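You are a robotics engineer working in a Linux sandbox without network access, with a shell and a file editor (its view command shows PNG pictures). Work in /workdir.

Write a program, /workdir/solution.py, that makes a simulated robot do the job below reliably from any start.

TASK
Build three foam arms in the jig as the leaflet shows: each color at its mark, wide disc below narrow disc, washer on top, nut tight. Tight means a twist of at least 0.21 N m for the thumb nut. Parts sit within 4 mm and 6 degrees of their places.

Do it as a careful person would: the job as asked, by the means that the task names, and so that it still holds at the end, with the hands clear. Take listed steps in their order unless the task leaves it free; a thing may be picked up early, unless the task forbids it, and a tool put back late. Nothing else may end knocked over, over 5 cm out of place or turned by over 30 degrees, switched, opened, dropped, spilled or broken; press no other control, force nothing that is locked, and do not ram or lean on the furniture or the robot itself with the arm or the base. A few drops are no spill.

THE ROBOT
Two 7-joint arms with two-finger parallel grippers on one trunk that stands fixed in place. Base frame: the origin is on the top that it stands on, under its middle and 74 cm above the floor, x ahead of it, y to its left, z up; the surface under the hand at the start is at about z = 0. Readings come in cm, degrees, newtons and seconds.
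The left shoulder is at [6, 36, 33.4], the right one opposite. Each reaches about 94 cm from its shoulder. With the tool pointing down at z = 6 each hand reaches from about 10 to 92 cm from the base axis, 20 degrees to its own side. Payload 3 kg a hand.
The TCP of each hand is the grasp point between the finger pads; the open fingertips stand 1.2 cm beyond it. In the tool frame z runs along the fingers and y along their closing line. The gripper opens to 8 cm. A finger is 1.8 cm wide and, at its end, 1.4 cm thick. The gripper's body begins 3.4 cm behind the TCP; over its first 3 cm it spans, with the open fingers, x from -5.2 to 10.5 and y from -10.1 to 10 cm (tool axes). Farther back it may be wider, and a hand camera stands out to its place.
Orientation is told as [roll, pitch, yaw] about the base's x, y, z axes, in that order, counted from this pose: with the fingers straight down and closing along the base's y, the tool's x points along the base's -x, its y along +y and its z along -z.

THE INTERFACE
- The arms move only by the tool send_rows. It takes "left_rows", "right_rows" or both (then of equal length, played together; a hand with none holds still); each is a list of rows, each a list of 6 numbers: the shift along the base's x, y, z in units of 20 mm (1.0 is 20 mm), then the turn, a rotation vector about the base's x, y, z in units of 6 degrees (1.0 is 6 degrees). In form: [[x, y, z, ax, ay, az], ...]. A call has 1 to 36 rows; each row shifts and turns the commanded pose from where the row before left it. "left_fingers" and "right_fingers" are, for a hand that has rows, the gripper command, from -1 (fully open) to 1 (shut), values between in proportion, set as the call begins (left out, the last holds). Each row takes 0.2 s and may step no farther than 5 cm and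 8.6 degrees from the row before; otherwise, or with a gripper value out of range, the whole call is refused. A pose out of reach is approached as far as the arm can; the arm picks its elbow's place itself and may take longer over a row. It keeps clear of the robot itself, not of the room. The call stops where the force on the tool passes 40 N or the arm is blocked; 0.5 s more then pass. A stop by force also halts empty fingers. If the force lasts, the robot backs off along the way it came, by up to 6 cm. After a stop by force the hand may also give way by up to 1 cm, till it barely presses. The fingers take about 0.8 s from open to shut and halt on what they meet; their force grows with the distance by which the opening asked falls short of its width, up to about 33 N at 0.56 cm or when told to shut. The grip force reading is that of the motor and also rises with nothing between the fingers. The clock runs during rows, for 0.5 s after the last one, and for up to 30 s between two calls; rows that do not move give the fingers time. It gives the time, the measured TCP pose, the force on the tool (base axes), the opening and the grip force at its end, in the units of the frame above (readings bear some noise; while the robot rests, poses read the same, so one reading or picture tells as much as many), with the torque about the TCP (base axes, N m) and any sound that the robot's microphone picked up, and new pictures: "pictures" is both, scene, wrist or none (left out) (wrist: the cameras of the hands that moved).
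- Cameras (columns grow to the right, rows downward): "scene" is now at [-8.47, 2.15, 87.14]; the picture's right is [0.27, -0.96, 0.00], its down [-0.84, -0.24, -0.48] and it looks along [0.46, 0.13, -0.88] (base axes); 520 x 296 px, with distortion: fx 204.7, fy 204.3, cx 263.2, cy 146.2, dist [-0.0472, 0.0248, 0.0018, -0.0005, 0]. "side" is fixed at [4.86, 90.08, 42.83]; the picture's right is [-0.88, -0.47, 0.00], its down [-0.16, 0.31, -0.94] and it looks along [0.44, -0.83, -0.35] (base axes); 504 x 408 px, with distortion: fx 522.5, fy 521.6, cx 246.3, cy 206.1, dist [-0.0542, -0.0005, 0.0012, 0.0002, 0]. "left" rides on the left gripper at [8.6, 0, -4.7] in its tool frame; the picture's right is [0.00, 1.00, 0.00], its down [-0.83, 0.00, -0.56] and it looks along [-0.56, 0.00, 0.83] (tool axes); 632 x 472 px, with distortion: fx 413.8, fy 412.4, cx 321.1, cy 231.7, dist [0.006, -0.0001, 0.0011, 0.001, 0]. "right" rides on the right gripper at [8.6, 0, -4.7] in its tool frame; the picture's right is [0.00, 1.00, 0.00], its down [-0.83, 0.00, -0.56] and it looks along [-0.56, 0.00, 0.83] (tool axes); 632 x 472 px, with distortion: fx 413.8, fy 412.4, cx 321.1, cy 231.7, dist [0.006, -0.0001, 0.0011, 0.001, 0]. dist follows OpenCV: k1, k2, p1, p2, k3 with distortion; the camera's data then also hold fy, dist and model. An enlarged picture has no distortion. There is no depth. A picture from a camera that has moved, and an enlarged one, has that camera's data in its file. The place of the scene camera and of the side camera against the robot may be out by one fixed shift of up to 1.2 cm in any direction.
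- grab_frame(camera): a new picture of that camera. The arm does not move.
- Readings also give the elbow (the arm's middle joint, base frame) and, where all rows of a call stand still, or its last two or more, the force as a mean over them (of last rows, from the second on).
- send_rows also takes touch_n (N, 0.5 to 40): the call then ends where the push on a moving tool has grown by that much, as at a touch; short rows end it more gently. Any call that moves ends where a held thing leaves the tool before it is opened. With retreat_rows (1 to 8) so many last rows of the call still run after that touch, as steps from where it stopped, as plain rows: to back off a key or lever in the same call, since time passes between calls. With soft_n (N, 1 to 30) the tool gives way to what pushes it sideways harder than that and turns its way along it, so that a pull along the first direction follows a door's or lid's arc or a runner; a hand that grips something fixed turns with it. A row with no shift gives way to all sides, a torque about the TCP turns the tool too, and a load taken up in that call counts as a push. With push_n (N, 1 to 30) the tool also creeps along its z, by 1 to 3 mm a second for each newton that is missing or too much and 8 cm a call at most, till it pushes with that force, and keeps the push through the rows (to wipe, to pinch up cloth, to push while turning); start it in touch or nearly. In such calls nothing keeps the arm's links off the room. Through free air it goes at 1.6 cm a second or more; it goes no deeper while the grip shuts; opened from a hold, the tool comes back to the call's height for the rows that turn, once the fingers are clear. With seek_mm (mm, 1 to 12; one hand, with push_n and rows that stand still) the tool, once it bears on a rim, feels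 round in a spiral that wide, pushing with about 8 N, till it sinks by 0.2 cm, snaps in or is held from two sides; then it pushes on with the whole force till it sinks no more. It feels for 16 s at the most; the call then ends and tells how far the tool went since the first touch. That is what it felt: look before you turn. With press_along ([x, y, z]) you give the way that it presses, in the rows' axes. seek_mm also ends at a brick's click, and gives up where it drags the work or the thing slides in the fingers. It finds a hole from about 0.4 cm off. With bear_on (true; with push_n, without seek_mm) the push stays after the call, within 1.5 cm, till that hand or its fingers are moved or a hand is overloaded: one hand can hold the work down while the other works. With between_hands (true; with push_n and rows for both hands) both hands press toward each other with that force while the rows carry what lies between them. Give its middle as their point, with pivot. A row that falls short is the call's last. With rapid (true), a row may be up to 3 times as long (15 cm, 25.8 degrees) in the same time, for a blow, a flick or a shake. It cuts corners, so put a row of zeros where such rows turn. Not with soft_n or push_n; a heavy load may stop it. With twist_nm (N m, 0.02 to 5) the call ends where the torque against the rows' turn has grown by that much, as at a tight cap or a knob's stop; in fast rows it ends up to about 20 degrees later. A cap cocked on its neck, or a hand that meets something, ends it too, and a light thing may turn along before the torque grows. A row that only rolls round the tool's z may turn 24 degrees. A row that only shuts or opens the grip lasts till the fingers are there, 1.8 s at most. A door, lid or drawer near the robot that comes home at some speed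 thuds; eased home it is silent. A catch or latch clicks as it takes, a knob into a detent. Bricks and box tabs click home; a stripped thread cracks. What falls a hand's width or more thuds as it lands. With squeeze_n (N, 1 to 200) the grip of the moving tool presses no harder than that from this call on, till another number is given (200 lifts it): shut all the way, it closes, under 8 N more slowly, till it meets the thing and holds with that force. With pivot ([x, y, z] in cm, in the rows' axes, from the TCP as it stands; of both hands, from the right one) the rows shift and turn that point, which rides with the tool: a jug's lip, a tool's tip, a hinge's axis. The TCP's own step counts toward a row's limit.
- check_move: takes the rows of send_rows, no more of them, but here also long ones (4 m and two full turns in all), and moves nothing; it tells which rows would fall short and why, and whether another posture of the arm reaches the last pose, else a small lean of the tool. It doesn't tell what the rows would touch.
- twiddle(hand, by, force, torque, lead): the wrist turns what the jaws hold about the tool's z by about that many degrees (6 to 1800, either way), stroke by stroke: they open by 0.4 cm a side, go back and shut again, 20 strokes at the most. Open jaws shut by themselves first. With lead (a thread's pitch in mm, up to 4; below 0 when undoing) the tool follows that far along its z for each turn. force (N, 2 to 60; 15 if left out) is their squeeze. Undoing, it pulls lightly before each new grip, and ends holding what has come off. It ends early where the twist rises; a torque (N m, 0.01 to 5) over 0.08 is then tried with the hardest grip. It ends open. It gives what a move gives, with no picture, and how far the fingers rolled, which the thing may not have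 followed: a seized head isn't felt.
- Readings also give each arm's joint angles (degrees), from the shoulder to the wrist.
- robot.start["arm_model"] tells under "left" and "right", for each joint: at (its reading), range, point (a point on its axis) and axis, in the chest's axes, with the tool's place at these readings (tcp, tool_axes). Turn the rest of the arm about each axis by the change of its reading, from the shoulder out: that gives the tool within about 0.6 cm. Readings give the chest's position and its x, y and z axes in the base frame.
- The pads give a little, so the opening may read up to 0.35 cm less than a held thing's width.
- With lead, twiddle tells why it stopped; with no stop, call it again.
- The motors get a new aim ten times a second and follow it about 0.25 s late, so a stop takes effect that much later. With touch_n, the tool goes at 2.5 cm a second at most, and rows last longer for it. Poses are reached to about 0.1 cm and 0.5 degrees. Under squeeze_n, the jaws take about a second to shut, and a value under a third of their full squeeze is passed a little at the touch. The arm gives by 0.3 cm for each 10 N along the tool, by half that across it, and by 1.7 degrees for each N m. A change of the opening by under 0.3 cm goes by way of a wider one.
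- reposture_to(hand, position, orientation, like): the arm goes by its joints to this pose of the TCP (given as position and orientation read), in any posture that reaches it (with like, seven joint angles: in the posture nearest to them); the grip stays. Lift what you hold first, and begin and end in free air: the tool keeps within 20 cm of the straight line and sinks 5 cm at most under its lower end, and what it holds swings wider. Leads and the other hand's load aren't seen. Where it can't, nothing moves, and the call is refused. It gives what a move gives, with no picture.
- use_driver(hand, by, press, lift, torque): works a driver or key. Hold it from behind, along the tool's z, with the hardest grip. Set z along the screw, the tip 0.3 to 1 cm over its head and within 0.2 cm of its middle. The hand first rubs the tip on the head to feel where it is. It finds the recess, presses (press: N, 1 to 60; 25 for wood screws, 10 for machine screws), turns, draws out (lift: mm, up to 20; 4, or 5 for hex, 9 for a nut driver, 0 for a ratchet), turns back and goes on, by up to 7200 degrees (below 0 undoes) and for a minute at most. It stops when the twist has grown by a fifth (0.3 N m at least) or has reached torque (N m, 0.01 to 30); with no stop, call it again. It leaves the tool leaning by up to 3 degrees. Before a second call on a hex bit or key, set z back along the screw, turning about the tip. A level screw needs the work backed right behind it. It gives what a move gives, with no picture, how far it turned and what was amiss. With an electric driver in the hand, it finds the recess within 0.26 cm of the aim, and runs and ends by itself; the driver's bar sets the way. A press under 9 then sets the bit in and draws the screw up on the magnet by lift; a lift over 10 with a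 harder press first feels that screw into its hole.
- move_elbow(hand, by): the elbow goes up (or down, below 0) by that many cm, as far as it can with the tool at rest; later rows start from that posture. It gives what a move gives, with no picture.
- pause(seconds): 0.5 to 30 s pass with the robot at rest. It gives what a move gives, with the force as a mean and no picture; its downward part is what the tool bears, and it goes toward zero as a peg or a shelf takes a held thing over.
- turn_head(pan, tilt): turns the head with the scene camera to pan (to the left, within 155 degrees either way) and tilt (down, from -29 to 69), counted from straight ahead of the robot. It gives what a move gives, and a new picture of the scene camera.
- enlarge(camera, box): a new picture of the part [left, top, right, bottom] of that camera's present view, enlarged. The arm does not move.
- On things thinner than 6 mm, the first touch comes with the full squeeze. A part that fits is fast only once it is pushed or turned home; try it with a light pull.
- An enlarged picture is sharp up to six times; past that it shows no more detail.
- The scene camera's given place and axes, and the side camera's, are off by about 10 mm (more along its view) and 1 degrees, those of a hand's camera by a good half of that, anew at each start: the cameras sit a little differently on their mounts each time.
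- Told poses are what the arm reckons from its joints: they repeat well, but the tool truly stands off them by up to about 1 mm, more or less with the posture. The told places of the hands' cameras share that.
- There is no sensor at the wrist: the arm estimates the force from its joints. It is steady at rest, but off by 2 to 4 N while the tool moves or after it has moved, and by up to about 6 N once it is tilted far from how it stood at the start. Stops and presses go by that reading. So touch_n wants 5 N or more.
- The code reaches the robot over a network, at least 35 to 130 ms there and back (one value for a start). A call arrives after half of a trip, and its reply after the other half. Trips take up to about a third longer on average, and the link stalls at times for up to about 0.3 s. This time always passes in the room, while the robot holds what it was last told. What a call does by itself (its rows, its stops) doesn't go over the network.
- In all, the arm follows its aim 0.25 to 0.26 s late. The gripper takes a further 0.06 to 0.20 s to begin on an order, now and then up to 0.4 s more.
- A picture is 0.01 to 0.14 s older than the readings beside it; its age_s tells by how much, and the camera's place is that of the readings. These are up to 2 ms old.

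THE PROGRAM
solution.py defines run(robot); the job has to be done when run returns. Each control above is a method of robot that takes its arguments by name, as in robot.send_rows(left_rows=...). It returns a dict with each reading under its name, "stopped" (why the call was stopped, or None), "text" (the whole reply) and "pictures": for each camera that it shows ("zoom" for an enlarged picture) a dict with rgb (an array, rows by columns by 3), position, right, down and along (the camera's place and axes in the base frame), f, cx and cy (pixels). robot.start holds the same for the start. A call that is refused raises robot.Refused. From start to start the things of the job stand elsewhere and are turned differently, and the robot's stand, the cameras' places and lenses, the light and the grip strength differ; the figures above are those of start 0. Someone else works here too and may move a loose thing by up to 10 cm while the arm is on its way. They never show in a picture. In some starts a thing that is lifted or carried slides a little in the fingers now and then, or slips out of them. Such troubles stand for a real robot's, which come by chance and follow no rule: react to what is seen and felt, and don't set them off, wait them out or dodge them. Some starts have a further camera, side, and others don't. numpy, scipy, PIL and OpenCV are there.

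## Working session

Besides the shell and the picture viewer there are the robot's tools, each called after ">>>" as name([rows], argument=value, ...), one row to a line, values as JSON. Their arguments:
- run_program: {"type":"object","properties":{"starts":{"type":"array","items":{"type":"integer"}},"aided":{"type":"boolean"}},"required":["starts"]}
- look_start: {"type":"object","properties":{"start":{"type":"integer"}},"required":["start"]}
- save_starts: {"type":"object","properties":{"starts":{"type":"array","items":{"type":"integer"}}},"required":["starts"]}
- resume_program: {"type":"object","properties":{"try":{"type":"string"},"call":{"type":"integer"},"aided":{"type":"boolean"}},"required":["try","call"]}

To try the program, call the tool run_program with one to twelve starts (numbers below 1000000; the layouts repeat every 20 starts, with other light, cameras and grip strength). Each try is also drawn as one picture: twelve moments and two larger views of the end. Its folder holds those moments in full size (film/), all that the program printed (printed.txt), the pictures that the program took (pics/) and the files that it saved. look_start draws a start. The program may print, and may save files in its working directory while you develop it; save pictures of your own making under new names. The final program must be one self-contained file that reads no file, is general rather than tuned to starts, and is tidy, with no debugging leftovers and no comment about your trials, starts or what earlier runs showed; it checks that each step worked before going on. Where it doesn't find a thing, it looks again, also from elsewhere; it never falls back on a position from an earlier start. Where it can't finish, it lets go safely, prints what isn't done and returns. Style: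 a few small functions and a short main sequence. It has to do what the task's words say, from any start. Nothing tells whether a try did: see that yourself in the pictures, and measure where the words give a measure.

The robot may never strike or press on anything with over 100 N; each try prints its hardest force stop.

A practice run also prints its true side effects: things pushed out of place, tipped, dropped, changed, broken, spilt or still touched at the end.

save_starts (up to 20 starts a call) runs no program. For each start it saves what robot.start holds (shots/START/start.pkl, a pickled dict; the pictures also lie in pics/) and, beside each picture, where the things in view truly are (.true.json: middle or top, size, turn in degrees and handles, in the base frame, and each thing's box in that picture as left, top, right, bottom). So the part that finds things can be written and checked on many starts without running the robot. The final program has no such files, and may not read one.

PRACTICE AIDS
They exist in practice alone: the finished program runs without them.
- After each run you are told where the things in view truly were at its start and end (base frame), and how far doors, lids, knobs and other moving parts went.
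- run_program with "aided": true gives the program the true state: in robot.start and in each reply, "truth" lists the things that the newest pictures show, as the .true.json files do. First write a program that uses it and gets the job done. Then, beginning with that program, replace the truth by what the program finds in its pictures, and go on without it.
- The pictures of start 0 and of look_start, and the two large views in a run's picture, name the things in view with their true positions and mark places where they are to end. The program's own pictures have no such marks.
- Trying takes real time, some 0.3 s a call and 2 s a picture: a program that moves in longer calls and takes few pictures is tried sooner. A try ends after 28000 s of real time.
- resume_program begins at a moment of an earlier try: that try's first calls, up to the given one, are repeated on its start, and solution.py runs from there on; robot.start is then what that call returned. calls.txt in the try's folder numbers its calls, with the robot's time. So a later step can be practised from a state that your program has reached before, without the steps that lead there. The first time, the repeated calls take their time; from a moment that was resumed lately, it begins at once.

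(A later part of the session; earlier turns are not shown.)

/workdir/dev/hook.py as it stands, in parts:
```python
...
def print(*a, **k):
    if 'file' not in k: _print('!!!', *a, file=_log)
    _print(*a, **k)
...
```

>>> run_program(starts=[108,109,110,111,112,113,114,115,116,117,118,119])

```text
start 108: the program ran to its end; ended at 783 s after 552 calls; force stops 0; side effects: none; picture: runs/032_start108/film.png
truly, at the start (base frame, cm): arm spindle middle [24.0, 30.0, 3.6], turned 89.0 degrees; wide green foam disc middle [26.8, -22.6, 2.5], turned -178.0 degrees; narrow green foam disc middle [45.0, -14.5, 2.5], turned -90.0 degrees; thick washer middle [55.1, 30.9, 0.4], turned -179.0 degrees; arm spindle middle [30.5, 30.0, 3.6], turned 89.0 degrees; wide blue foam disc middle [38.4, -17.4, 2.5], turned 86.0 degrees; narrow blue foam disc middle [51.6, -25.2, 2.5], turned 101.0 degrees; thick washer middle [49.8, 25.6, 1.6], turned -6.0 degrees; arm spindle middle [37.0, 30.0, 3.6], turned 89.0 degrees; wide pink foam disc middle [32.3, -32.6, 1.3], turned 141.0 degrees; narrow pink foam disc middle [26.3, -10.1, 2.5], turned -134.0 degrees; thick washer middle [43.9, 22.8, 1.6], turned 102.0 degrees; thumb nut middle [26.9, 10.3, 1.9], turned -13.0 degrees; thumb nut middle [22.1, 3.9, 1.9], turned 126.0 degrees; thumb nut middle [24.0, -2.5, 1.9], turned -90.0 degrees; foam arm leaflet middle [63.0, 5.0, 13.3], turned -90.0 degrees
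truly, at the end (base frame, cm): arm spindle middle [36.0, -4.0, 10.0], turned 87.0 degrees; wide green foam disc middle [36.0, 14.1, 12.1], turned -94.0 degrees; narrow green foam disc middle [36.0, 14.1, 14.6], turned -34.0 degrees; thick washer middle [36.0, -4.0, 16.3], turned 99.0 degrees; arm spindle middle [36.0, 5.0, 10.0], turned 87.0 degrees; wide blue foam disc middle [36.0, 5.0, 12.1], turned 80.0 degrees; narrow blue foam disc middle [36.0, 5.0, 14.6], turned 170.0 degrees; thick washer middle [36.0, 5.0, 16.3], turned -28.0 degrees; arm spindle middle [36.0, 14.0, 10.0], turned 88.0 degrees; wide pink foam disc middle [36.0, -4.0, 12.1], turned -164.0 degrees; narrow pink foam disc middle [36.0, -4.0, 14.6], turned -153.0 degrees; thick washer middle [36.0, 14.1, 16.3], turned 68.0 degrees; thumb nut middle [36.0, 5.0, 17.4], turned 178.0 degrees; thumb nut middle [36.0, -4.0, 17.4], turned -87.0 degrees; thumb nut middle [36.0, 14.0, 17.4], turned -1.0 degrees

start 109: the program ran to its end; ended at 826 s after 547 calls; force stops 0; side effects: none; picture: runs/032_start109/film.png
truly, at the start (base frame, cm): arm spindle middle [24.0, 30.0, 3.6], turned 89.0 degrees; wide green foam disc middle [27.3, -28.6, 2.5], turned 51.0 degrees; narrow green foam disc middle [44.9, -17.1, 2.5], turned -134.0 degrees; thick washer middle [51.8, 38.5, 1.6], turned 81.0 degrees; arm spindle middle [30.5, 30.0, 3.6], turned 89.0 degrees; wide blue foam disc middle [32.9, -15.9, 2.5], turned 14.0 degrees; narrow blue foam disc middle [50.9, -25.4, 2.5], turned -116.0 degrees; thick washer middle [49.8, 29.4, 1.6], turned -63.0 degrees; arm spindle middle [37.0, 30.0, 3.6], turned 89.0 degrees; wide pink foam disc middle [38.3, -28.1, 2.5],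 turned -176.0 degrees; narrow pink foam disc middle [23.4, -9.8, 2.5], turned -119.0 degrees; thick washer middle [45.5, 21.8, 1.6], turned -90.0 degrees; thumb nut middle [23.7, 15.9, 1.9], turned -27.0 degrees; thumb nut middle [24.4, 8.1, 1.9], turned -16.0 degrees; thumb nut middle [23.5, 1.2, 1.9], turned 25.0 degrees; foam arm leaflet middle [63.9, 5.8, 13.3], turned -90.0 degrees
truly, at the end (base frame, cm): arm spindle middle [36.0, -4.0, 10.0], turned 87.0 degrees; wide green foam disc middle [36.1, 14.0, 12.1], turned -14.0 degrees; narrow green foam disc middle [36.1, 14.0, 14.6], turned -154.0 degrees; thick washer middle [36.0, 14.0, 16.3], turned 76.0 degrees; arm spindle middle [36.0, 5.0, 10.0], turned 87.0 degrees; wide blue foam disc middle [36.0, 5.0, 12.1], turned 56.0 degrees; narrow blue foam disc middle [36.0, 5.0, 14.6], turned -60.0 degrees; thick washer middle [36.1, 5.0, 16.3], turned -126.0 degrees; arm spindle middle [36.0, 14.0, 10.0], turned 87.0 degrees; wide pink foam disc middle [36.0, -4.0, 12.1], turned 179.0 degrees; narrow pink foam disc middle [36.0, -4.0, 14.6], turned -108.0 degrees; thick washer middle [36.0, -4.0, 16.3], turned -98.0 degrees; thumb nut middle [36.0, -4.0, 17.4], turned 121.0 degrees; thumb nut middle [36.0, 5.0, 17.4], turned -148.0 degrees; thumb nut middle [36.0, 14.0, 17.4], turned 179.0 degrees

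start 110: the program ran to its end; ended at 847 s after 592 calls; force stops 0; side effects: none; picture: runs/032_start110/film.png
truly, at the start (base frame, cm): arm spindle middle [19.0, 25.0, 3.6], turned 89.0 degrees; wide green foam disc middle [22.5, -29.9, 2.5], turned 100.0 degrees; narrow green foam disc middle [40.7, -16.0, 2.5], turned -175.0 degrees; thick washer middle [38.3, 35.4, 1.4], turned 143.0 degrees; arm spindle middle [25.5, 25.0, 3.6], turned 89.0 degrees; wide blue foam disc middle [34.1, -20.0, 2.5], turned 4.0 degrees; narrow blue foam disc middle [46.2, -32.5, 2.5], turned -87.0 degrees; thick washer middle [38.8, 19.5, 1.6], turned 31.0 degrees; arm spindle middle [32.0, 25.0, 3.6], turned 89.0 degrees; wide pink foam disc middle [33.4, -33.8, 2.5], turned -72.0 degrees; narrow pink foam disc middle [20.7, -15.4, 2.5], turned -176.0 degrees; thick washer middle [38.1, 10.4, 1.6], turned -23.0 degrees; thumb nut middle [19.0, 7.5, 1.9], turned -90.0 degrees; thumb nut middle [21.5, 2.4, 1.9], turned -26.0 degrees; thumb nut middle [21.5, -8.4, 1.9], turned 147.0 degrees; foam arm leaflet middle [58.0, 0.0, 13.3], turned -90.0 degrees
truly, at the end (base frame, cm): arm spindle middle [31.0, 0.0, 10.0], turned 87.0 degrees; wide green foam disc middle [31.0, 9.0, 12.1], turned 96.0 degrees; narrow green foam disc middle [31.0, 9.0, 14.6], turned -133.0 degrees; thick washer middle [31.1, 0.0, 16.3], turned -35.0 degrees; arm spindle middle [31.0, 9.0, 10.0], turned 87.0 degrees; wide blue foam disc middle [31.1, 0.0, 12.1], turned 28.0 degrees; narrow blue foam disc middle [31.1, 0.0, 14.6], turned -35.0 degrees; thick washer middle [31.0, 9.0, 16.3], turned 29.0 degrees; arm spindle middle [31.0, -9.0, 10.0], turned 87.0 degrees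; wide pink foam disc middle [31.0, -8.9, 12.1], turned -31.0 degrees; narrow pink foam disc middle [31.0, -9.0, 14.6], turned 179.0 degrees; thick washer middle [31.0, -9.0, 16.3], turned -28.0 degrees; thumb nut middle [31.0, -9.0, 17.4], turned 49.0 degrees; thumb nut middle [31.0, 9.0, 17.4], turned 3.0 degrees; thumb nut middle [31.0, 0.0, 17.4], turned -175.0 degrees
At 327 s: the narrow pink disc is no longer where it was.

start 111: the program ran to its end; ended at 836 s after 554 calls; force stops 0; side effects: none; picture: runs/032_start111/film.png
truly, at the start (base frame, cm): arm spindle middle [24.0, 30.0, 3.6], turned 89.0 degrees; wide green foam disc middle [25.0, -24.0, 2.5], turned -90.0 degrees; narrow green foam disc middle [44.6, -10.2, 2.5], turned 31.0 degrees; thick washer middle [42.3, 38.9, 1.6], turned 136.0 degrees; arm spindle middle [30.5, 30.0, 3.6], turned 89.0 degrees; wide blue foam disc middle [31.9, -17.9, 2.5], turned -1.0 degrees; narrow blue foam disc middle [49.8, -29.5, 2.5], turned 36.0 degrees; thick washer middle [55.5, 34.6, 0.4], turned 72.0 degrees; arm spindle middle [37.0, 30.0, 3.6], turned 89.0 degrees; wide pink foam disc middle [36.8, -25.6, 2.5], turned 2.0 degrees; narrow pink foam disc middle [22.2, -10.0, 2.5], turned 158.0 degrees; thick washer middle [48.1, 23.2, 1.6], turned 75.0 degrees; thumb nut middle [23.0, 14.4, 1.9], turned 76.0 degrees; thumb nut middle [23.7, 8.2, 1.9], turned 10.0 degrees; thumb nut middle [24.8, -0.7, 1.9], turned 54.0 degrees; foam arm leaflet middle [63.0, 5.0, 13.3], turned -90.0 degrees
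truly, at the end (base frame, cm): arm spindle middle [36.0, -4.0, 10.0], turned 87.0 degrees; wide green foam disc middle [36.0, 14.0, 12.1], turned 11.0 degrees; narrow green foam disc middle [36.1, 14.0, 14.6], turned 42.0 degrees; thick washer middle [35.9, -4.0, 16.3], turned 115.0 degrees; arm spindle middle [36.0, 14.0, 10.0], turned 87.0 degrees; wide blue foam disc middle [35.9, 5.0, 12.1], turned -7.0 degrees; narrow blue foam disc middle [36.0, 5.0, 14.6], turned 30.0 degrees; thick washer middle [36.0, 5.0, 16.3], turned 48.0 degrees; arm spindle middle [36.0, 5.0, 10.0], turned 87.0 degrees; wide pink foam disc middle [36.0, -4.0, 12.1], turned -2.0 degrees; narrow pink foam disc middle [35.9, -4.0, 14.6], turned 109.0 degrees; thick washer middle [36.1, 14.0, 16.3], turned 102.0 degrees; thumb nut middle [36.0, -4.0, 17.4], turned -117.0 degrees; thumb nut middle [36.0, 5.0, 17.4], turned 174.0 degrees; thumb nut middle [36.0, 14.0, 17.4], turned 82.0 degrees

start 112: the program ran to its end; ended at 789 s after 545 calls; force stops 0; side effects: none; picture: runs/032_start112/film.png
truly, at the start (base frame, cm): arm spindle middle [24.0, 20.0, 3.6], turned 89.0 degrees; wide green foam disc middle [21.7, -36.7, 2.5], turned -62.0 degrees; narrow green foam disc middle [48.6, -22.2, 2.5], turned -164.0 degrees; thick washer middle [48.3, 29.5, 1.6], turned 100.0 degrees; arm spindle middle [30.5, 20.0, 3.6], turned 89.0 degrees; wide blue foam disc middle [37.3, -22.6, 2.5], turned 85.0 degrees; narrow blue foam disc middle [43.0, -33.9, 2.5], turned -172.0 degrees; thick washer middle [44.8, 19.8, 1.6], turned -136.0 degrees; arm spindle middle [37.0, 20.0, 3.6], turned 89.0 degrees; wide pink foam disc middle [33.1, -39.5, 2.5], turned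 15.0 degrees; narrow pink foam disc middle [30.3, -27.5, 2.5], turned -42.0 degrees; thick washer middle [44.3, 7.0, 1.6], turned 14.0 degrees; thumb nut middle [25.1, 4.5, 1.9], turned -93.0 degrees; thumb nut middle [27.0, -5.8, 1.9], turned -38.0 degrees; thumb nut middle [24.0, -19.1, 1.9], turned -37.0 degrees; foam arm leaflet middle [63.0, -5.0, 13.3], turned -90.0 degrees
truly, at the end (base frame, cm): arm spindle middle [36.0, -14.0, 10.0], turned 87.0 degrees; wide green foam disc middle [36.0, 4.0, 12.1], turned -81.0 degrees; narrow green foam disc middle [36.0, 4.0, 14.6], turned -111.0 degrees; thick washer middle [36.0, -5.0, 16.3], turned 78.0 degrees; arm spindle middle [36.0, -5.0, 10.0], turned 87.0 degrees; wide blue foam disc middle [36.0, -5.0, 12.1], turned 80.0 degrees; narrow blue foam disc middle [36.0, -5.0, 14.6], turned -102.0 degrees; thick washer middle [36.1, 4.0, 16.3], turned -159.0 degrees; arm spindle middle [36.0, 4.0, 10.0], turned 87.0 degrees; wide pink foam disc middle [36.1, -14.0, 12.1], turned -19.0 degrees; narrow pink foam disc middle [36.1, -14.0, 14.6], turned -1.0 degrees; thick washer middle [36.1, -14.0, 16.3], turned -19.0 degrees; thumb nut middle [36.0, -5.0, 17.4], turned -33.0 degrees; thumb nut middle [36.0, -14.0, 17.4], turned -40.0 degrees; thumb nut middle [36.0, 4.0, 17.4], turned -165.0 degrees

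start 113: the program ran to its end; ended at 853 s after 590 calls; force stops 0; side effects: none; picture: runs/032_start113/film.png
truly, at the start (base frame, cm): arm spindle middle [24.0, 30.0, 3.6], turned 89.0 degrees; wide green foam disc middle [23.6, -27.1, 2.5], turned 79.0 degrees; narrow green foam disc middle [44.6, -9.3, 2.5], turned 10.0 degrees; thick washer middle [55.9, 31.6, 0.4], turned 164.0 degrees; arm spindle middle [30.5, 30.0, 3.6], turned 89.0 degrees; wide blue foam disc middle [35.0, -14.5, 2.5], turned -90.0 degrees; narrow blue foam disc middle [50.6, -28.0, 2.5], turned -161.0 degrees; thick washer middle [49.2, 28.5, 1.6], turned -108.0 degrees; arm spindle middle [37.0, 30.0, 3.6], turned 89.0 degrees; wide pink foam disc middle [34.8, -27.9, 2.5], turned 39.0 degrees; narrow pink foam disc middle [25.1, -12.7, 2.5], turned -130.0 degrees; thick washer middle [43.6, 16.0, 1.6], turned -5.0 degrees; thumb nut middle [24.4, 10.0, 1.9], turned -14.0 degrees; thumb nut middle [26.3, -1.5, 1.9], turned 53.0 degrees; thumb nut middle [26.1, -6.6, 1.9], turned 18.0 degrees; foam arm leaflet middle [63.0, 5.0, 13.3], turned -90.0 degrees
truly, at the end (base frame, cm): arm spindle middle [36.0, -4.0, 10.0], turned 87.0 degrees; wide green foam disc middle [36.0, 14.0, 12.1], turned 28.0 degrees; narrow green foam disc middle [36.0, 14.0, 14.6], turned 5.0 degrees; thick washer middle [36.0, 5.0, 16.3], turned 70.0 degrees; arm spindle middle [36.0, 5.0, 10.0], turned 87.0 degrees; wide blue foam disc middle [35.9, 5.1, 12.1], turned -81.0 degrees; narrow blue foam disc middle [36.0, 5.0, 14.6], turned -122.0 degrees; thick washer middle [35.9, 14.1, 16.3], turned -121.0 degrees; arm spindle middle [36.0, 14.0, 10.0], turned 87.0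 degrees; wide pink foam disc middle [36.0, -4.0, 12.1], turned 65.0 degrees; narrow pink foam disc middle [36.0, -4.0, 14.6], turned -90.0 degrees; thick washer middle [35.9, -4.0, 16.3], turned -27.0 degrees; thumb nut middle [36.0, 14.0, 17.4], turned -145.0 degrees; thumb nut middle [36.0, 5.0, 17.4], turned 71.0 degrees; thumb nut middle [36.0, -4.0, 17.4], turned 47.0 degrees
At 562 s: the nut lay badly in the fingers.

start 114: the program ran to its end; ended at 820 s after 550 calls; force stops 0; side effects: none; picture: runs/032_start114/film.png
truly, at the start (base frame, cm): arm spindle middle [24.0, 30.0, 3.6], turned 89.0 degrees; wide green foam disc middle [24.4, -29.3, 2.5], turned 83.0 degrees; narrow green foam disc middle [45.2, -7.2, 2.5], turned -76.0 degrees; thick washer middle [42.7, 38.5, 1.6], turned -18.0 degrees; arm spindle middle [30.5, 30.0, 3.6], turned 89.0 degrees; wide blue foam disc middle [35.0, -14.5, 2.5], turned -90.0 degrees; narrow blue foam disc middle [42.1, -23.3, 2.5], turned 147.0 degrees; thick washer middle [50.2, 27.9, 1.6], turned -84.0 degrees; arm spindle middle [37.0, 30.0, 3.6], turned 89.0 degrees; wide pink foam disc middle [34.1, -29.1, 2.5], turned 26.0 degrees; narrow pink foam disc middle [23.5, -11.4, 2.5], turned -156.0 degrees; thick washer middle [43.9, 21.7, 1.6], turned -107.0 degrees; thumb nut middle [24.8, 18.5, 1.9], turned -73.0 degrees; thumb nut middle [24.0, 5.0, 1.9], turned -90.0 degrees; thumb nut middle [22.2, 0.4, 1.9], turned -35.0 degrees; foam arm leaflet middle [63.0, 5.0, 13.3], turned -90.0 degrees
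truly, at the end (base frame, cm): arm spindle middle [36.0, -4.0, 10.0], turned 87.0 degrees; wide green foam disc middle [36.0, 14.1, 12.1], turned -80.0 degrees; narrow green foam disc middle [36.0, 14.1, 14.6], turned -110.0 degrees; thick washer middle [36.0, -4.0, 16.3], turned -38.0 degrees; arm spindle middle [36.0, 5.0, 10.0], turned 87.0 degrees; wide blue foam disc middle [36.0, 5.1, 12.1], turned -65.0 degrees; narrow blue foam disc middle [36.0, 5.1, 14.6], turned -155.0 degrees; thick washer middle [36.0, 14.1, 16.3], turned -86.0 degrees; arm spindle middle [36.0, 14.0, 10.0], turned 87.0 degrees; wide pink foam disc middle [36.0, -4.0, 12.1], turned 21.0 degrees; narrow pink foam disc middle [36.0, -4.0, 14.6], turned -146.0 degrees; thick washer middle [36.1, 5.1, 16.3], turned -107.0 degrees; thumb nut middle [36.0, -4.0, 17.4], turned 121.0 degrees; thumb nut middle [36.0, 5.0, 17.4], turned -45.0 degrees; thumb nut middle [36.0, 14.0, 17.4], turned 66.0 degrees

start 115: the program ran to its end; ended at 812 s after 554 calls; force stops 0; side effects: none; picture: runs/032_start115/film.png
truly, at the start (base frame, cm): arm spindle middle [24.0, 30.0, 3.6], turned 89.0 degrees; wide green foam disc middle [25.7, -29.4, 2.5], turned 67.0 degrees; narrow green foam disc middle [47.0, -14.2, 2.5], turned 28.0 degrees; thick washer middle [56.3, 34.6, 0.4], turned -86.0 degrees; arm spindle middle [30.5, 30.0, 3.6], turned 89.0 degrees; wide blue foam disc middle [36.3, -14.9, 2.5], turned -74.0 degrees; narrow blue foam disc middle [48.8, -28.3, 2.5], turned -118.0 degrees; thick washer middle [43.0, 26.9, 1.6], turned -162.0 degrees; arm spindle middle [37.0, 30.0, 3.6], turned 89.0 degrees; wide pink foam disc middle [34.9, -26.3, 2.5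], turned -179.0 degrees; narrow pink foam disc middle [23.0, -15.7, 2.5], turned 140.0 degrees; thick washer middle [45.3, 18.3, 1.6], turned -52.0 degrees; thumb nut middle [21.9, 14.8, 1.9], turned 15.0 degrees; thumb nut middle [23.5, 2.2, 1.9], turned 35.0 degrees; thumb nut middle [24.0, -9.0, 1.9], turned 166.0 degrees; foam arm leaflet middle [63.6, 6.7, 13.3], turned -91.0 degrees
truly, at the end (base frame, cm): arm spindle middle [36.0, -4.0, 10.0], turned 87.0 degrees; wide green foam disc middle [36.1, 14.0, 12.1], turned -12.0 degrees; narrow green foam disc middle [36.1, 14.1, 14.6], turned 23.0 degrees; thick washer middle [36.0, 5.1, 16.3], turned -164.0 degrees; arm spindle middle [36.0, 5.0, 10.0], turned 87.0 degrees; wide blue foam disc middle [36.1, 5.0, 12.1], turned -94.0 degrees; narrow blue foam disc middle [36.1, 5.0, 14.6], turned -94.0 degrees; thick washer middle [36.0, 14.1, 16.3], turned -166.0 degrees; arm spindle middle [36.0, 14.0, 10.0], turned 87.0 degrees; wide pink foam disc middle [36.0, -4.1, 12.1], turned -169.0 degrees; narrow pink foam disc middle [36.0, -4.0, 14.6], turned 150.0 degrees; thick washer middle [36.0, -4.0, 16.3], turned -87.0 degrees; thumb nut middle [36.0, -4.0, 17.4], turned -1.0 degrees; thumb nut middle [36.0, 5.0, 17.4], turned -171.0 degrees; thumb nut middle [36.0, 14.0, 17.4], turned 47.0 degrees

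start 116: the program ran to its end; ended at 803 s after 565 calls; force stops 0; side effects: none; picture: runs/032_start116/film.png
truly, at the start (base frame, cm): arm spindle middle [24.0, 30.0, 3.6], turned 89.0 degrees; wide green foam disc middle [24.1, -32.6, 1.9], turned -127.0 degrees; narrow green foam disc middle [47.7, -18.0, 2.5], turned 162.0 degrees; thick washer middle [42.1, 37.4, 1.6], turned -31.0 degrees; arm spindle middle [30.5, 30.0, 3.6], turned 89.0 degrees; wide blue foam disc middle [37.7, -13.4, 2.5], turned 98.0 degrees; narrow blue foam disc middle [49.3, -27.0, 2.5], turned 175.0 degrees; thick washer middle [45.5, 28.4, 1.6], turned -90.0 degrees; arm spindle middle [37.0, 30.0, 3.6], turned 89.0 degrees; wide pink foam disc middle [35.8, -32.3, 1.8], turned 3.0 degrees; narrow pink foam disc middle [31.2, -13.5, 2.5], turned -112.0 degrees; thick washer middle [48.8, 15.6, 1.6], turned 106.0 degrees; thumb nut middle [26.4, 11.8, 1.9], turned -22.0 degrees; thumb nut middle [21.3, 4.6, 1.9], turned 19.0 degrees; thumb nut middle [22.1, -11.1, 1.9], turned -56.0 degrees; foam arm leaflet middle [63.6, 2.3, 13.3], turned -90.0 degrees
truly, at the end (base frame, cm): arm spindle middle [36.0, -4.0, 10.0], turned 87.0 degrees; wide green foam disc middle [36.0, 14.0, 12.1], turned -131.0 degrees; narrow green foam disc middle [36.0, 14.0, 14.6], turned -159.0 degrees; thick washer middle [36.0, 5.1, 16.3], turned -51.0 degrees; arm spindle middle [36.0, 5.0, 10.0], turned 87.0 degrees; wide blue foam disc middle [36.0, 5.0, 12.1], turned 107.0 degrees; narrow blue foam disc middle [36.0, 5.0, 14.6], turned -158.0 degrees; thick washer middle [36.1, 14.0, 16.3], turned -111.0 degrees; arm spindle middle [36.0, 14.0, 10.0], turned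 87.0 degrees; wide pink foam disc middle [36.0, -3.9, 12.1], turned -2.0 degrees; narrow pink foam disc middle [36.0, -3.9, 14.6], turned -106.0 degrees; thick washer middle [36.1, -4.0, 16.3], turned 55.0 degrees; thumb nut middle [36.0, 5.0, 17.4], turned -173.0 degrees; thumb nut middle [36.0, -4.0, 17.4], turned -73.0 degrees; thumb nut middle [36.0, 14.0, 17.4], turned 62.0 degrees

start 117: the program ran to its end; ended at 943 s after 599 calls; force stops 0; side effects: none; picture: runs/032_start117/film.png
truly, at the start (base frame, cm): arm spindle middle [24.0, 40.0, 3.6], turned 89.0 degrees; wide green foam disc middle [22.5, -21.2, 2.1], turned -165.0 degrees; narrow green foam disc middle [44.1, 1.1, 2.5], turned -156.0 degrees; thick washer middle [43.3, 44.0, 1.6], turned 20.0 degrees; arm spindle middle [30.5, 40.0, 3.6], turned 89.0 degrees; wide blue foam disc middle [35.0, -4.5, 2.5], turned -90.0 degrees; narrow blue foam disc middle [51.3, -13.3, 2.5], turned 19.0 degrees; thick washer middle [47.1, 36.7, 1.6], turned 26.0 degrees; arm spindle middle [37.0, 40.0, 3.6], turned 89.0 degrees; wide pink foam disc middle [33.6, -19.9, 2.5], turned -19.0 degrees; narrow pink foam disc middle [23.4, -7.3, 2.5], turned 110.0 degrees; thick washer middle [45.5, 31.8, 1.6], turned -90.0 degrees; thumb nut middle [22.1, 25.9, 1.9], turned 40.0 degrees; thumb nut middle [24.0, 15.0, 1.9], turned -90.0 degrees; thumb nut middle [24.0, 7.5, 1.9], turned -90.0 degrees; foam arm leaflet middle [63.0, 15.0, 13.3], turned -90.0 degrees
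truly, at the end (base frame, cm): arm spindle middle [36.0, 6.0, 10.0], turned 88.0 degrees; wide green foam disc middle [36.0, 24.0, 12.1], turned 128.0 degrees; narrow green foam disc middle [36.0, 24.0, 14.6], turned -119.0 degrees; thick washer middle [36.0, 15.0, 16.3], turned -47.0 degrees; arm spindle middle [36.0, 15.0, 10.0], turned 87.0 degrees; wide blue foam disc middle [36.0, 15.0, 12.1], turned -81.0 degrees; narrow blue foam disc middle [36.0, 15.0, 14.6], turned 73.0 degrees; thick washer middle [36.1, 6.0, 16.3], turned 18.0 degrees; arm spindle middle [36.0, 24.0, 10.0], turned 87.0 degrees; wide pink foam disc middle [36.0, 6.0, 12.1], turned 34.0 degrees; narrow pink foam disc middle [36.0, 6.0, 14.6], turned 131.0 degrees; thick washer middle [36.0, 24.0, 16.3], turned -53.0 degrees; thumb nut middle [36.0, 6.0, 17.4], turned 55.0 degrees; thumb nut middle [36.0, 15.0, 17.4], turned -35.0 degrees; thumb nut middle [36.0, 24.0, 17.4], turned -12.0 degrees
At 92 s: reposture_to was refused: it found no way there; nothing moved.
At 620 s: the nut lay badly in the fingers.

start 118: the program ran to its end; ended at 792 s after 551 calls; force stops 0; side effects: none; picture: runs/032_start118/film.png
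truly, at the start (base frame, cm): arm spindle middle [24.0, 25.0, 3.6], turned 89.0 degrees; wide green foam disc middle [25.7, -34.0, 2.5], turned 71.0 degrees; narrow green foam disc middle [47.3, -18.2, 2.5], turned 56.0 degrees; thick washer middle [48.5, 30.8, 1.6], turned 129.0 degrees; arm spindle middle [30.5, 25.0, 3.6], turned 89.0 degrees; wide blue foam disc middle [33.6, -21.6, 2.5], turned -64.0 degrees; narrow blue foam disc middle [43.3, -32.8, 2.5], turned 43.0 degrees; thick washer middle [45.5, 23.4, 1.6], turned -90.0 degrees; arm spindle middle [37.0, 25.0, 3.6], turned 89.0 degrees; wide pink foam disc middle [35.0, -29.0, 2.5], turned -90.0 degrees; narrow pink foam disc middle [22.9, -20.1, 2.5], turned -121.0 degrees; thick washer middle [43.1, 18.2, 1.6], turned 31.0 degrees; thumb nut middle [25.6, 4.9, 1.9], turned 37.0 degrees; thumb nut middle [24.0, 0.0, 1.9], turned -90.0 degrees; thumb nut middle [22.4, -8.2, 1.9], turned 175.0 degrees; foam arm leaflet middle [63.0, 0.0, 13.3], turned -90.0 degrees
truly, at the end (base frame, cm): arm spindle middle [36.0, 0.0, 10.0], turned 87.0 degrees; wide green foam disc middle [36.1, 9.0, 12.1], turned 66.0 degrees; narrow green foam disc middle [36.1, 9.0, 14.6], turned 66.0 degrees; thick washer middle [36.0, 0.0, 16.3], turned 108.0 degrees; arm spindle middle [36.0, -9.0, 10.0], turned 87.0 degrees; wide blue foam disc middle [36.0, 0.1, 12.1], turned -53.0 degrees; narrow blue foam disc middle [36.0, 0.0, 14.6], turned -6.0 degrees; thick washer middle [36.1, 9.0, 16.3], turned -97.0 degrees; arm spindle middle [36.0, 9.0, 10.0], turned 87.0 degrees; wide pink foam disc middle [36.0, -9.0, 12.1], turned -79.0 degrees; narrow pink foam disc middle [36.0, -9.0, 14.6], turned -139.0 degrees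; thick washer middle [36.0, -9.0, 16.3], turned 28.0 degrees; thumb nut middle [36.0, 0.0, 17.4], turned -116.0 degrees; thumb nut middle [36.0, 9.0, 17.4], turned 45.0 degrees; thumb nut middle [36.0, -9.0, 17.4], turned -173.0 degrees

start 119: the program ran to its end; ended at 839 s after 578 calls; force stops 0; side effects: none; picture: runs/032_start119/film.png
truly, at the start (base frame, cm): arm spindle middle [24.0, 30.0, 3.6], turned 89.0 degrees; wide green foam disc middle [29.7, -30.7, 2.3], turned 36.0 degrees; narrow green foam disc middle [47.5, -17.0, 2.5], turned 5.0 degrees; thick washer middle [47.1, 38.3, 1.6], turned 99.0 degrees; arm spindle middle [30.5, 30.0, 3.6], turned 89.0 degrees; wide blue foam disc middle [33.5, -16.2, 2.5], turned 1.0 degrees; narrow blue foam disc middle [47.5, -32.7, 1.3], turned 38.0 degrees; thick washer middle [52.4, 29.7, 1.4], turned -90.0 degrees; arm spindle middle [37.0, 30.0, 3.6], turned 89.0 degrees; wide pink foam disc middle [38.9, -24.4, 2.5], turned 0.0 degrees; narrow pink foam disc middle [25.5, -9.6, 2.5], turned -107.0 degrees; thick washer middle [43.1, 14.9, 1.6], turned -27.0 degrees; thumb nut middle [25.8, 10.1, 1.9], turned -112.0 degrees; thumb nut middle [27.0, 4.4, 1.9], turned -148.0 degrees; thumb nut middle [21.7, -3.4, 1.9], turned -83.0 degrees; foam arm leaflet middle [63.0, 5.0, 13.3], turned -90.0 degrees
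truly, at the end (base frame, cm): arm spindle middle [36.0, -4.0, 10.0], turned 87.0 degrees; wide green foam disc middle [35.9, 14.0, 12.1], turned -3.0 degrees; narrow green foam disc middle [35.9, 14.0, 14.6], turned -3.0 degrees; thick washer middle [35.9, 14.0, 16.3], turned 15.0 degrees; arm spindle middle [36.0, 5.0, 10.0], turned 87.0 degrees; wide blue foam disc middle [36.0, 5.0, 12.1], turned -5.0 degrees; narrow blue foam disc middle [36.0, 4.9, 14.6], turned 78.0 degrees; thick washer middle [36.0, -4.0, 16.3], turned 123.0 degrees; arm spindle middle [36.0, 14.0, 10.0], turned 87.0 degrees; wide pink foam disc middle [36.0, -4.1, 12.1], turned 38.0 degrees; narrow pink foam disc middle [36.0, -4.1, 14.6], turned -112.0 degrees; thick washer middle [36.0, 5.0, 16.3], turned -30.0 degrees; thumb nut middle [36.0, 14.0, 17.4], turned 83.0 degrees; thumb nut middle [36.0, 5.0, 17.4], turned 64.0 degrees; thumb nut middle [36.0, -4.0, 17.4], turned 2.0 degrees
At 407 s: the nut is no longer where it was.
```

```bash
cd /workdir
ls runs/032_start113 runs/032_start113/film; ls runs/032_start113/pics | tail -8; python3 -c "
from PIL import Image; print(Image.open('runs/032_start113/film.png').size)"
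```

```text
runs/032_start113:
calls.txt
film
film.png
pics
printed.txt
solution.py

runs/032_start113/film:
00_0s.png
01_41s.png
02_72s.png
03_101s.png
04_143s.png
05_199s.png
06_277s.png
07_388s.png
08_533s.png
09_627s.png
10_736s.png
11_853s.png
584_right.json
584_right.png
585_right.json
585_right.png
591_right.json
591_right.png
643_right.json
643_right.png
(1280, 1000)
```

View /workdir/runs/032_start113/film.png

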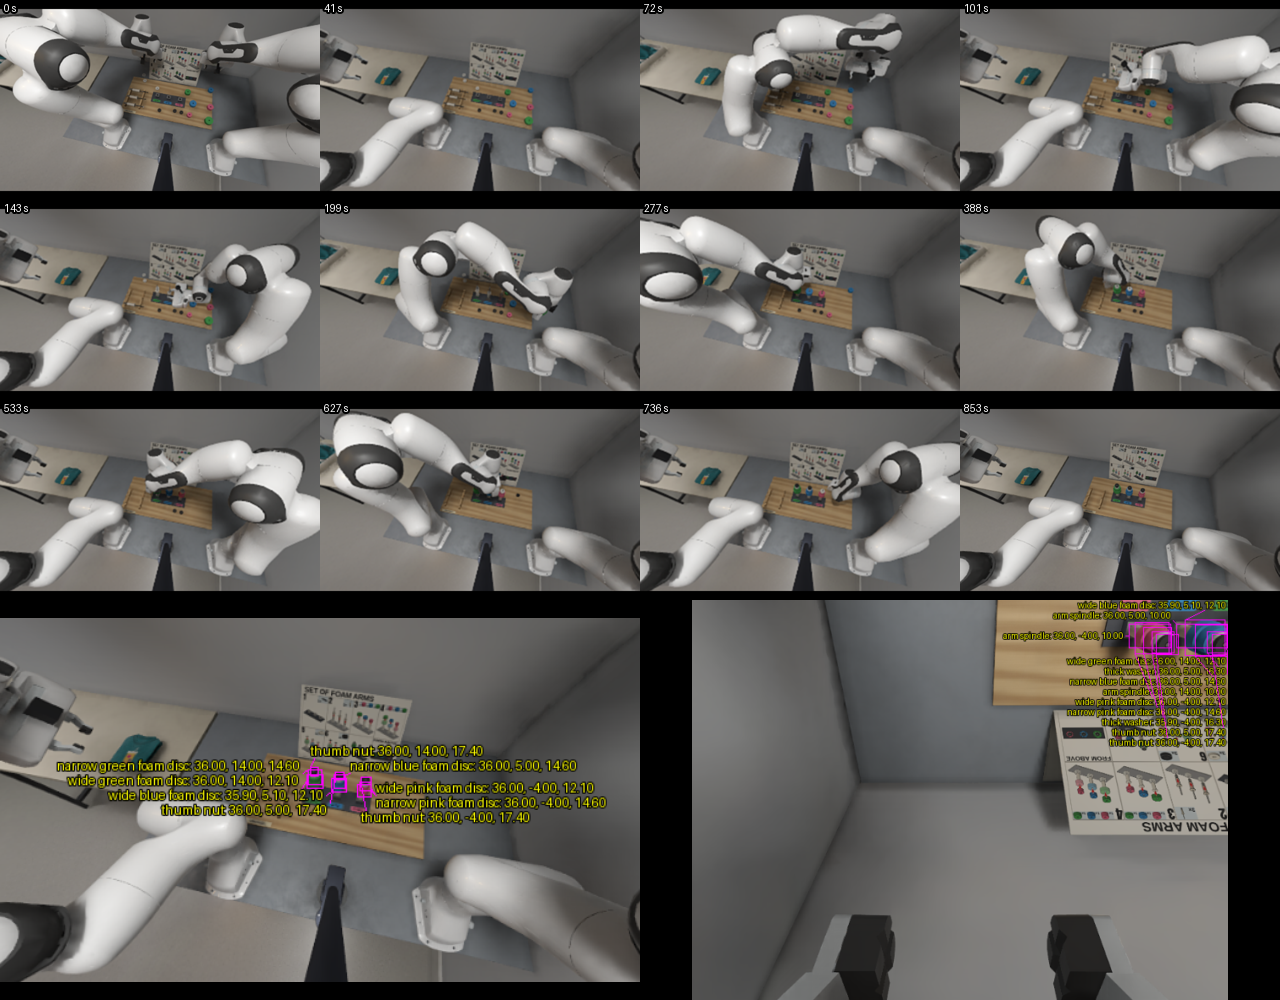

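```bash
cd /workdir && python3 - <<'EOF'
import glob,cv2,numpy as np
rows=[];T=[]
for s in range(108,120):
    f=sorted(glob.glob(f'runs/032_start{s}/pics/*.png'),key=lambda p:int(p.split('/')[-1].split('_')[0]))[-1]
    a=cv2.resize(cv2.imread(f),(260,194)); e=cv2.imread(sorted(glob.glob(f'runs/032_start{s}/film/*.png'))[-1])
    h,w=e.shape[:2]; e=cv2.resize(e[int(.25*h):int(.72*h),int(.36*w):int(.72*w)],(260,194),interpolation=cv2.INTER_CUBIC)
    t=np.uint8(np.clip(np.hstack([a,e])*1.3,0,255)); cv2.putText(t,str(s),(4,18),0,.6,(0,255,255),2); T.append(t)
cv2.imwrite('/tmp/m.png',np.vstack([np.hstack(T[i:i+3]) for i in range(0,12,3)]))
EOF
```

```text
(no output)
```

View /tmp/m.png

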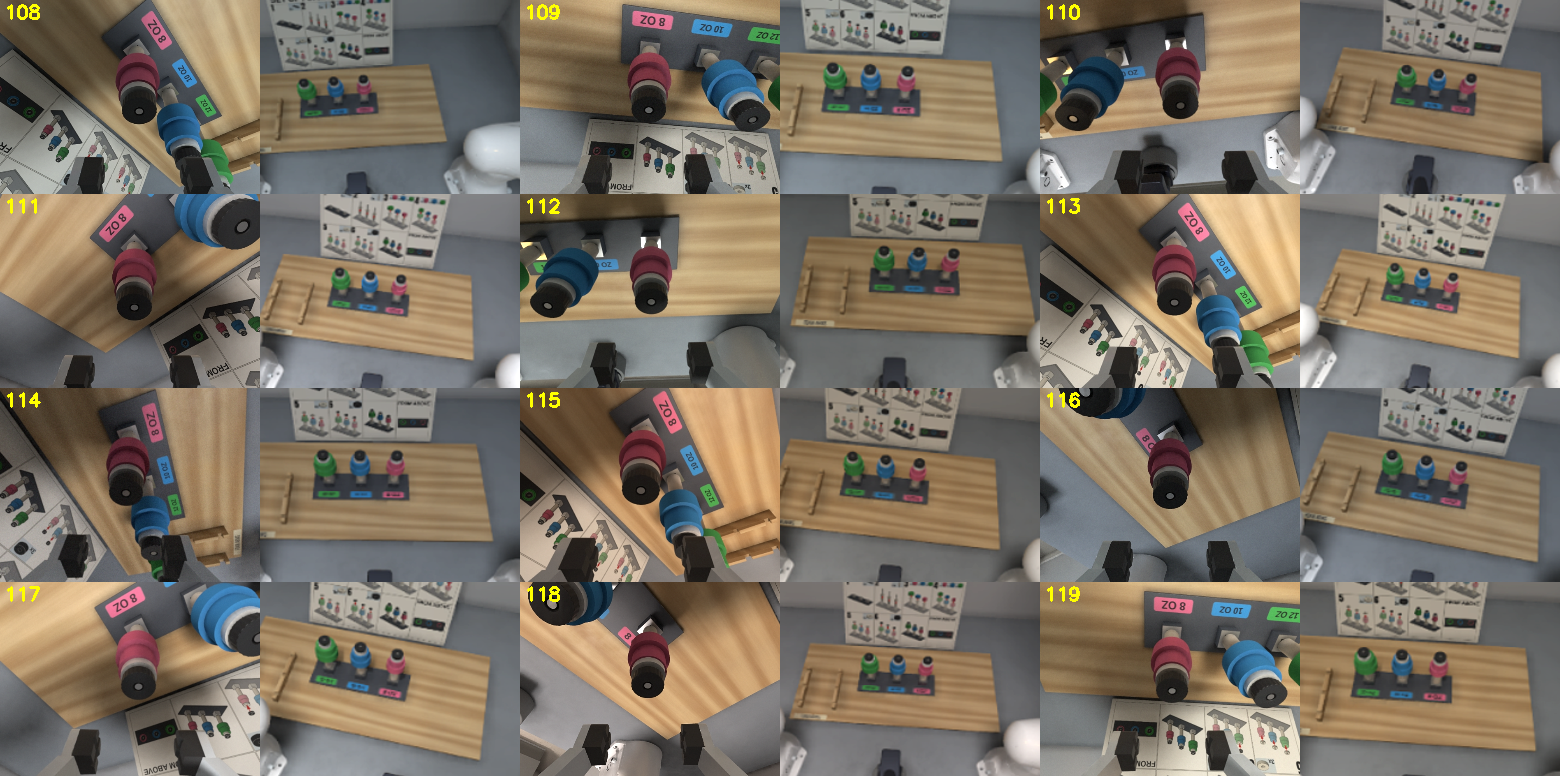

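```bash
cd /workdir && cmp solution.py keep/solution_032.py && cmp solution.py runs/032_start113/solution.py && echo identical; grep -nE "open\(|pickle|truth|TODO|debug|start ?[0-9]|trial|import " solution.py; python3 - <<'EOF'
import ast,re
s=open('solution.py').read(); t=ast.parse(s)
names=[n.name for n in ast.walk(t) if isinstance(n,(ast.FunctionDef,ast.ClassDef))]+[x.id for n in t.body if isinstance(n,ast.Assign) for g in n.targets for x in ast.walk(g) if isinstance(x,ast.Name)]
print('unused:',[n for n in names if len(re.findall(r'\b'+n+r'\b',s))<2])
L=sorted(((n.end_lineno-n.lineno+1,n.name) for n in ast.walk(t) if isinstance(n,ast.FunctionDef)),reverse=True); print(L[:6],len(L),s.count('\n'))
EOF
sed -n 1,175p src/c_things.py
```

```text
identical
5:import contextlib
6:import copy
7:import itertools
8:from dataclasses import dataclass
10:import cv2
11:import numpy as np
12:from scipy.ndimage import gaussian_filter1d, maximum_filter
13:from scipy.sparse.csgraph import dijkstra
14:from scipy.spatial.transform import Rotation
483:        trial = part.moved(random.normal(size=3) @ shifts, random.normal(size=2) @ turns)
484:        part = best_of([part, fit_part(view, trial, shifts, turns, WIDE_SEARCH[1:])])
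unused: ['run']
[(36, 'fit'), (24, 'choose'), (23, 'way_to'), (22, 'take_stock'), (21, 'pick'), (21, 'best_posture')] 175 1765

# ---------------------------------------------------------------- the jig and the leaflet

@dataclass
class Frame:
    """A place on the table with a heading."""
    origin: np.ndarray
    yaw: float

    @property
    def axes(self):
        return turn(UP * self.yaw)

    def point(self, x, y, z):
        return self.origin + self.axes @ [x, y, z]


SOCKETS = (SOCKET_PITCH, 0.0, -SOCKET_PITCH)
JIG_EDGES = joined(rectangle(-1, 0, PLATE_TOP - 0.1, 4.5, 13.5, 20) + [
    edge for y in SOCKETS for edge in
    rectangle(0, y, SOCKET_TOP, 1.45, 1.45, 10) + rectangle(LABEL_X, y, PLATE_TOP, 1.02, 2.98, 10)])
LEAFLET_AXES = turn(Y * LEAFLET_LEAN)
LEAFLET_EDGES = joined([segment((0, -21, 0.5), (0, 21, 0.5), 30)] + [
    segment((0, y, 0.5), (0, y, 0.5) + 22 * LEAFLET_AXES[:, 2], 40) for y in (-21, 21)])


def placed(edges, origin, yaw):
    points, tangents = (part @ turn(UP * yaw).T for part in edges)
    return points + origin, tangents, np.ones(len(points))


def spot_jig(view):
    """The rough place of the middle socket, by the grey plate with three labels, or None."""
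    step = 0.25
    x, y = np.meshgrid(np.arange(-8, 8.1, step), np.arange(-15, 15.1, step), indexing='ij')
    label = (abs(x - LABEL_X) < 1) & (abs((y + 4.5) % SOCKET_PITCH - 4.5) < 3)
    pattern = np.float32(label | (abs(x + 1) > 4.5) | (abs(y) > 13.5))
    ahead = view.on_level(view.eye + view.axes[:, 2], PLATE_TOP)
    best, jig = 0.65, None
    for yaw in range(-40, 41, 4):
        points, rgb = ground_plan(view, ahead, 28, 36, step, yaw)
        chroma = view.chroma(cv2.blur(rgb, (3, 3)))
        vivid = np.where(np.linalg.norm(chroma, axis=2) > 0.55, 0.45, chroma @ [1, -1])
        match = cv2.matchTemplate(np.float32(vivid), pattern, cv2.TM_CCOEFF_NORMED)
        row, column = np.unravel_index(match.argmax(), match.shape)
        if match.max() > best:
            middle = points[row + x.shape[0] // 2, column + x.shape[1] // 2]
            best, jig = match.max(), Frame(middle * [1, 1, 0], yaw)
    return jig


def fit_jig(views, jig, mount, spreads, reaches):
    """Fits the camera's mount and the jig's pose, each within its spread; also gives the worst share."""
    def outline(values, view):
        view.set_mount(values[:6])
        return placed(JIG_EDGES, values[6:9], values[9])

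    values, shares = fit(views, outline, np.r_[mount, jig.origin, jig.yaw],
                         np.r_[[spreads[0]] * 6, spreads[1] * np.array([1, 1, 0.03, 3])], reaches)
    for view in views:
        view.set_mount(values[:6])
    return Frame(values[6:9], values[9]), values[:6], min(shares)


def fit_mount(views, jig, random):
    """The jig and the camera's mount that agree with views from several sides."""
    reaches = (3, 3, 2, 2, 1.5, 1, 1, 0.7, 0.4, 0.2, 0.2, 0.1, 0.1, 0.05)
    for spread in np.linspace(0, 1.5, 25):
        shift = random.normal(0, spread, 3)
        guess = Frame(jig.origin + views[0].told[1] @ shift * [1, 1, 0], jig.yaw)
        found, mount, _ = fit_jig(views, guess, np.r_[shift, 0, 0, 0], (1, 1), reaches)
        if all(fit_jig([view], found, mount, (0.05, 0.05), NEAR_SEARCH[2:])[2] > 0.5 for view in views):
            return found, mount
    raise Setback('the jig was not made out clearly')


def patch_chroma(view, jig, x, y, half_x, half_y):
    rgb = ground_plan(view, jig.point(x, y, PLATE_TOP), half_x, half_y, 0.2, jig.yaw)[1]
    return np.median(view.chroma(rgb), (0, 1))


def colour_cast(view, jig):
    """The camera's colour cast, from the bluish grey of the jig's plate."""
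    return view.cast + patch_chroma(view, jig, 0, 0, 3, 13) - [-0.035, 0.05]


def read_marks(view, jig):
    """For each colour, how far along the jig the socket at its label lies."""
    def colour_at(y):
        seen = patch_chroma(view, jig, LABEL_X, y, 0.8, 2.6)
        return max(COLOURS, key=lambda colour: unit(np.array(CHROMA[colour])) @ seen)

    return {colour_at(y): y for y in SOCKETS}


def fit_leaflet(views, jig):
    """The middle of the leaflet's lower edge, sought behind the board."""
    def outline(values, _):
        return placed(LEAFLET_EDGES, [*values[:2], 0], values[2])

    fits = [fit(views, outline, [*jig.point(17.8, y, 0)[:2], jig.yaw], [1, 2, 2], (1.2, 0.8, 0.4, 0.2))
            for y in np.arange(-9, 10, 1.5)]
    (x, y, yaw), _ = max(fits, key=lambda found: sum(found[1]))
    return Frame(np.array([x, y, 0]), yaw)


# ---------------------------------------------------------------- the parts and their outlines

@dataclass(eq=False)
class Part:
    """A part's z runs along its hole; a spindle's from foot to tip, a nut's from boss to wheel."""
    kind: str
    centre: np.ndarray
    axes: np.ndarray
    share: float = 0.0

    @property
    def axis(self):
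        return self.axes[:, 2]

    @property
    def tilt(self):
        return min(angle(self.axis, UP), angle(self.axis, -UP))

    def moved(self, shift, rotation):
        return Part(self.kind, self.centre + shift, turn(rotation) @ self.axes)

    def out_of(self, place, axes):
        """The part in base axes, if it was given in those of a pose."""
        return Part(self.kind, place + axes @ self.centre, axes @ self.axes, self.share)

    def into(self, place, axes):
        return self.out_of(-place @ axes, axes.T)

    def sections(self):
        """The part as cylinders: radius, from, to."""
        if self.kind == 'spindle':
            return [FOOT, SLEEVE, COLLAR, THREAD]
        radius, height = ROUND[self.kind]
        return [(radius, -height / 2, height / 2)]

    def surface(self, every=4):
        return self.centre + np.concatenate([
            radius * CIRCLE[::every] + UP * z for radius, low, high in self.sections()
            for z in np.linspace(low, high, int(high - low) + 2)]) @ self.axes.T

    def bottom(self):
        return self.surface()[:, 2].min()


CIRCLE = np.array([[np.cos(a), np.sin(a), 0] for a in np.arange(64) * np.pi / 32])


def rim(eye, radius, z, outward, every=1, weight=1.0):
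    """The circle at one end of a cylinder about z; `outward` is the way that its face looks."""
    ring = CIRCLE[::every]
    facing = ((eye[2] - z) * outward > 0) | (ring @ eye > radius)
    return radius * ring + UP * z, ring[:, [1, 0, 2]] * [-1, 1, 0], facing * weight


def flanks(eye, radius, low, high, count, weight=1.0):
    """The two straight sides of a cylinder about z."""
    distance = max(np.hypot(*eye[:2]), 1e-6)
    limb = np.arccos(min(radius / distance, 1)) * np.array([-1, 1]) + np.arctan2(eye[1], eye[0])
    plain = np.full(count, weight * (distance > 1.5 * radius))
    return [(*segment((x, y, low), (x, y, high), count), plain)
            for x, y in zip(radius * np.cos(limb), radius * np.sin(limb))]


def behind(points, eye, radius, z):
    """Which points a disc at height z hides from the eye."""
    share = (z - points[:, 2]) / (eye[2] - points[:, 2] + 1e-9)
    crossing = points[:, :2] + share[:, None] * (eye[:2] - points[:, :2])
    return (share > 1e-3) & (share < 1) & (np.linalg.norm(crossing, axis=1) < radius + 0.05)
```

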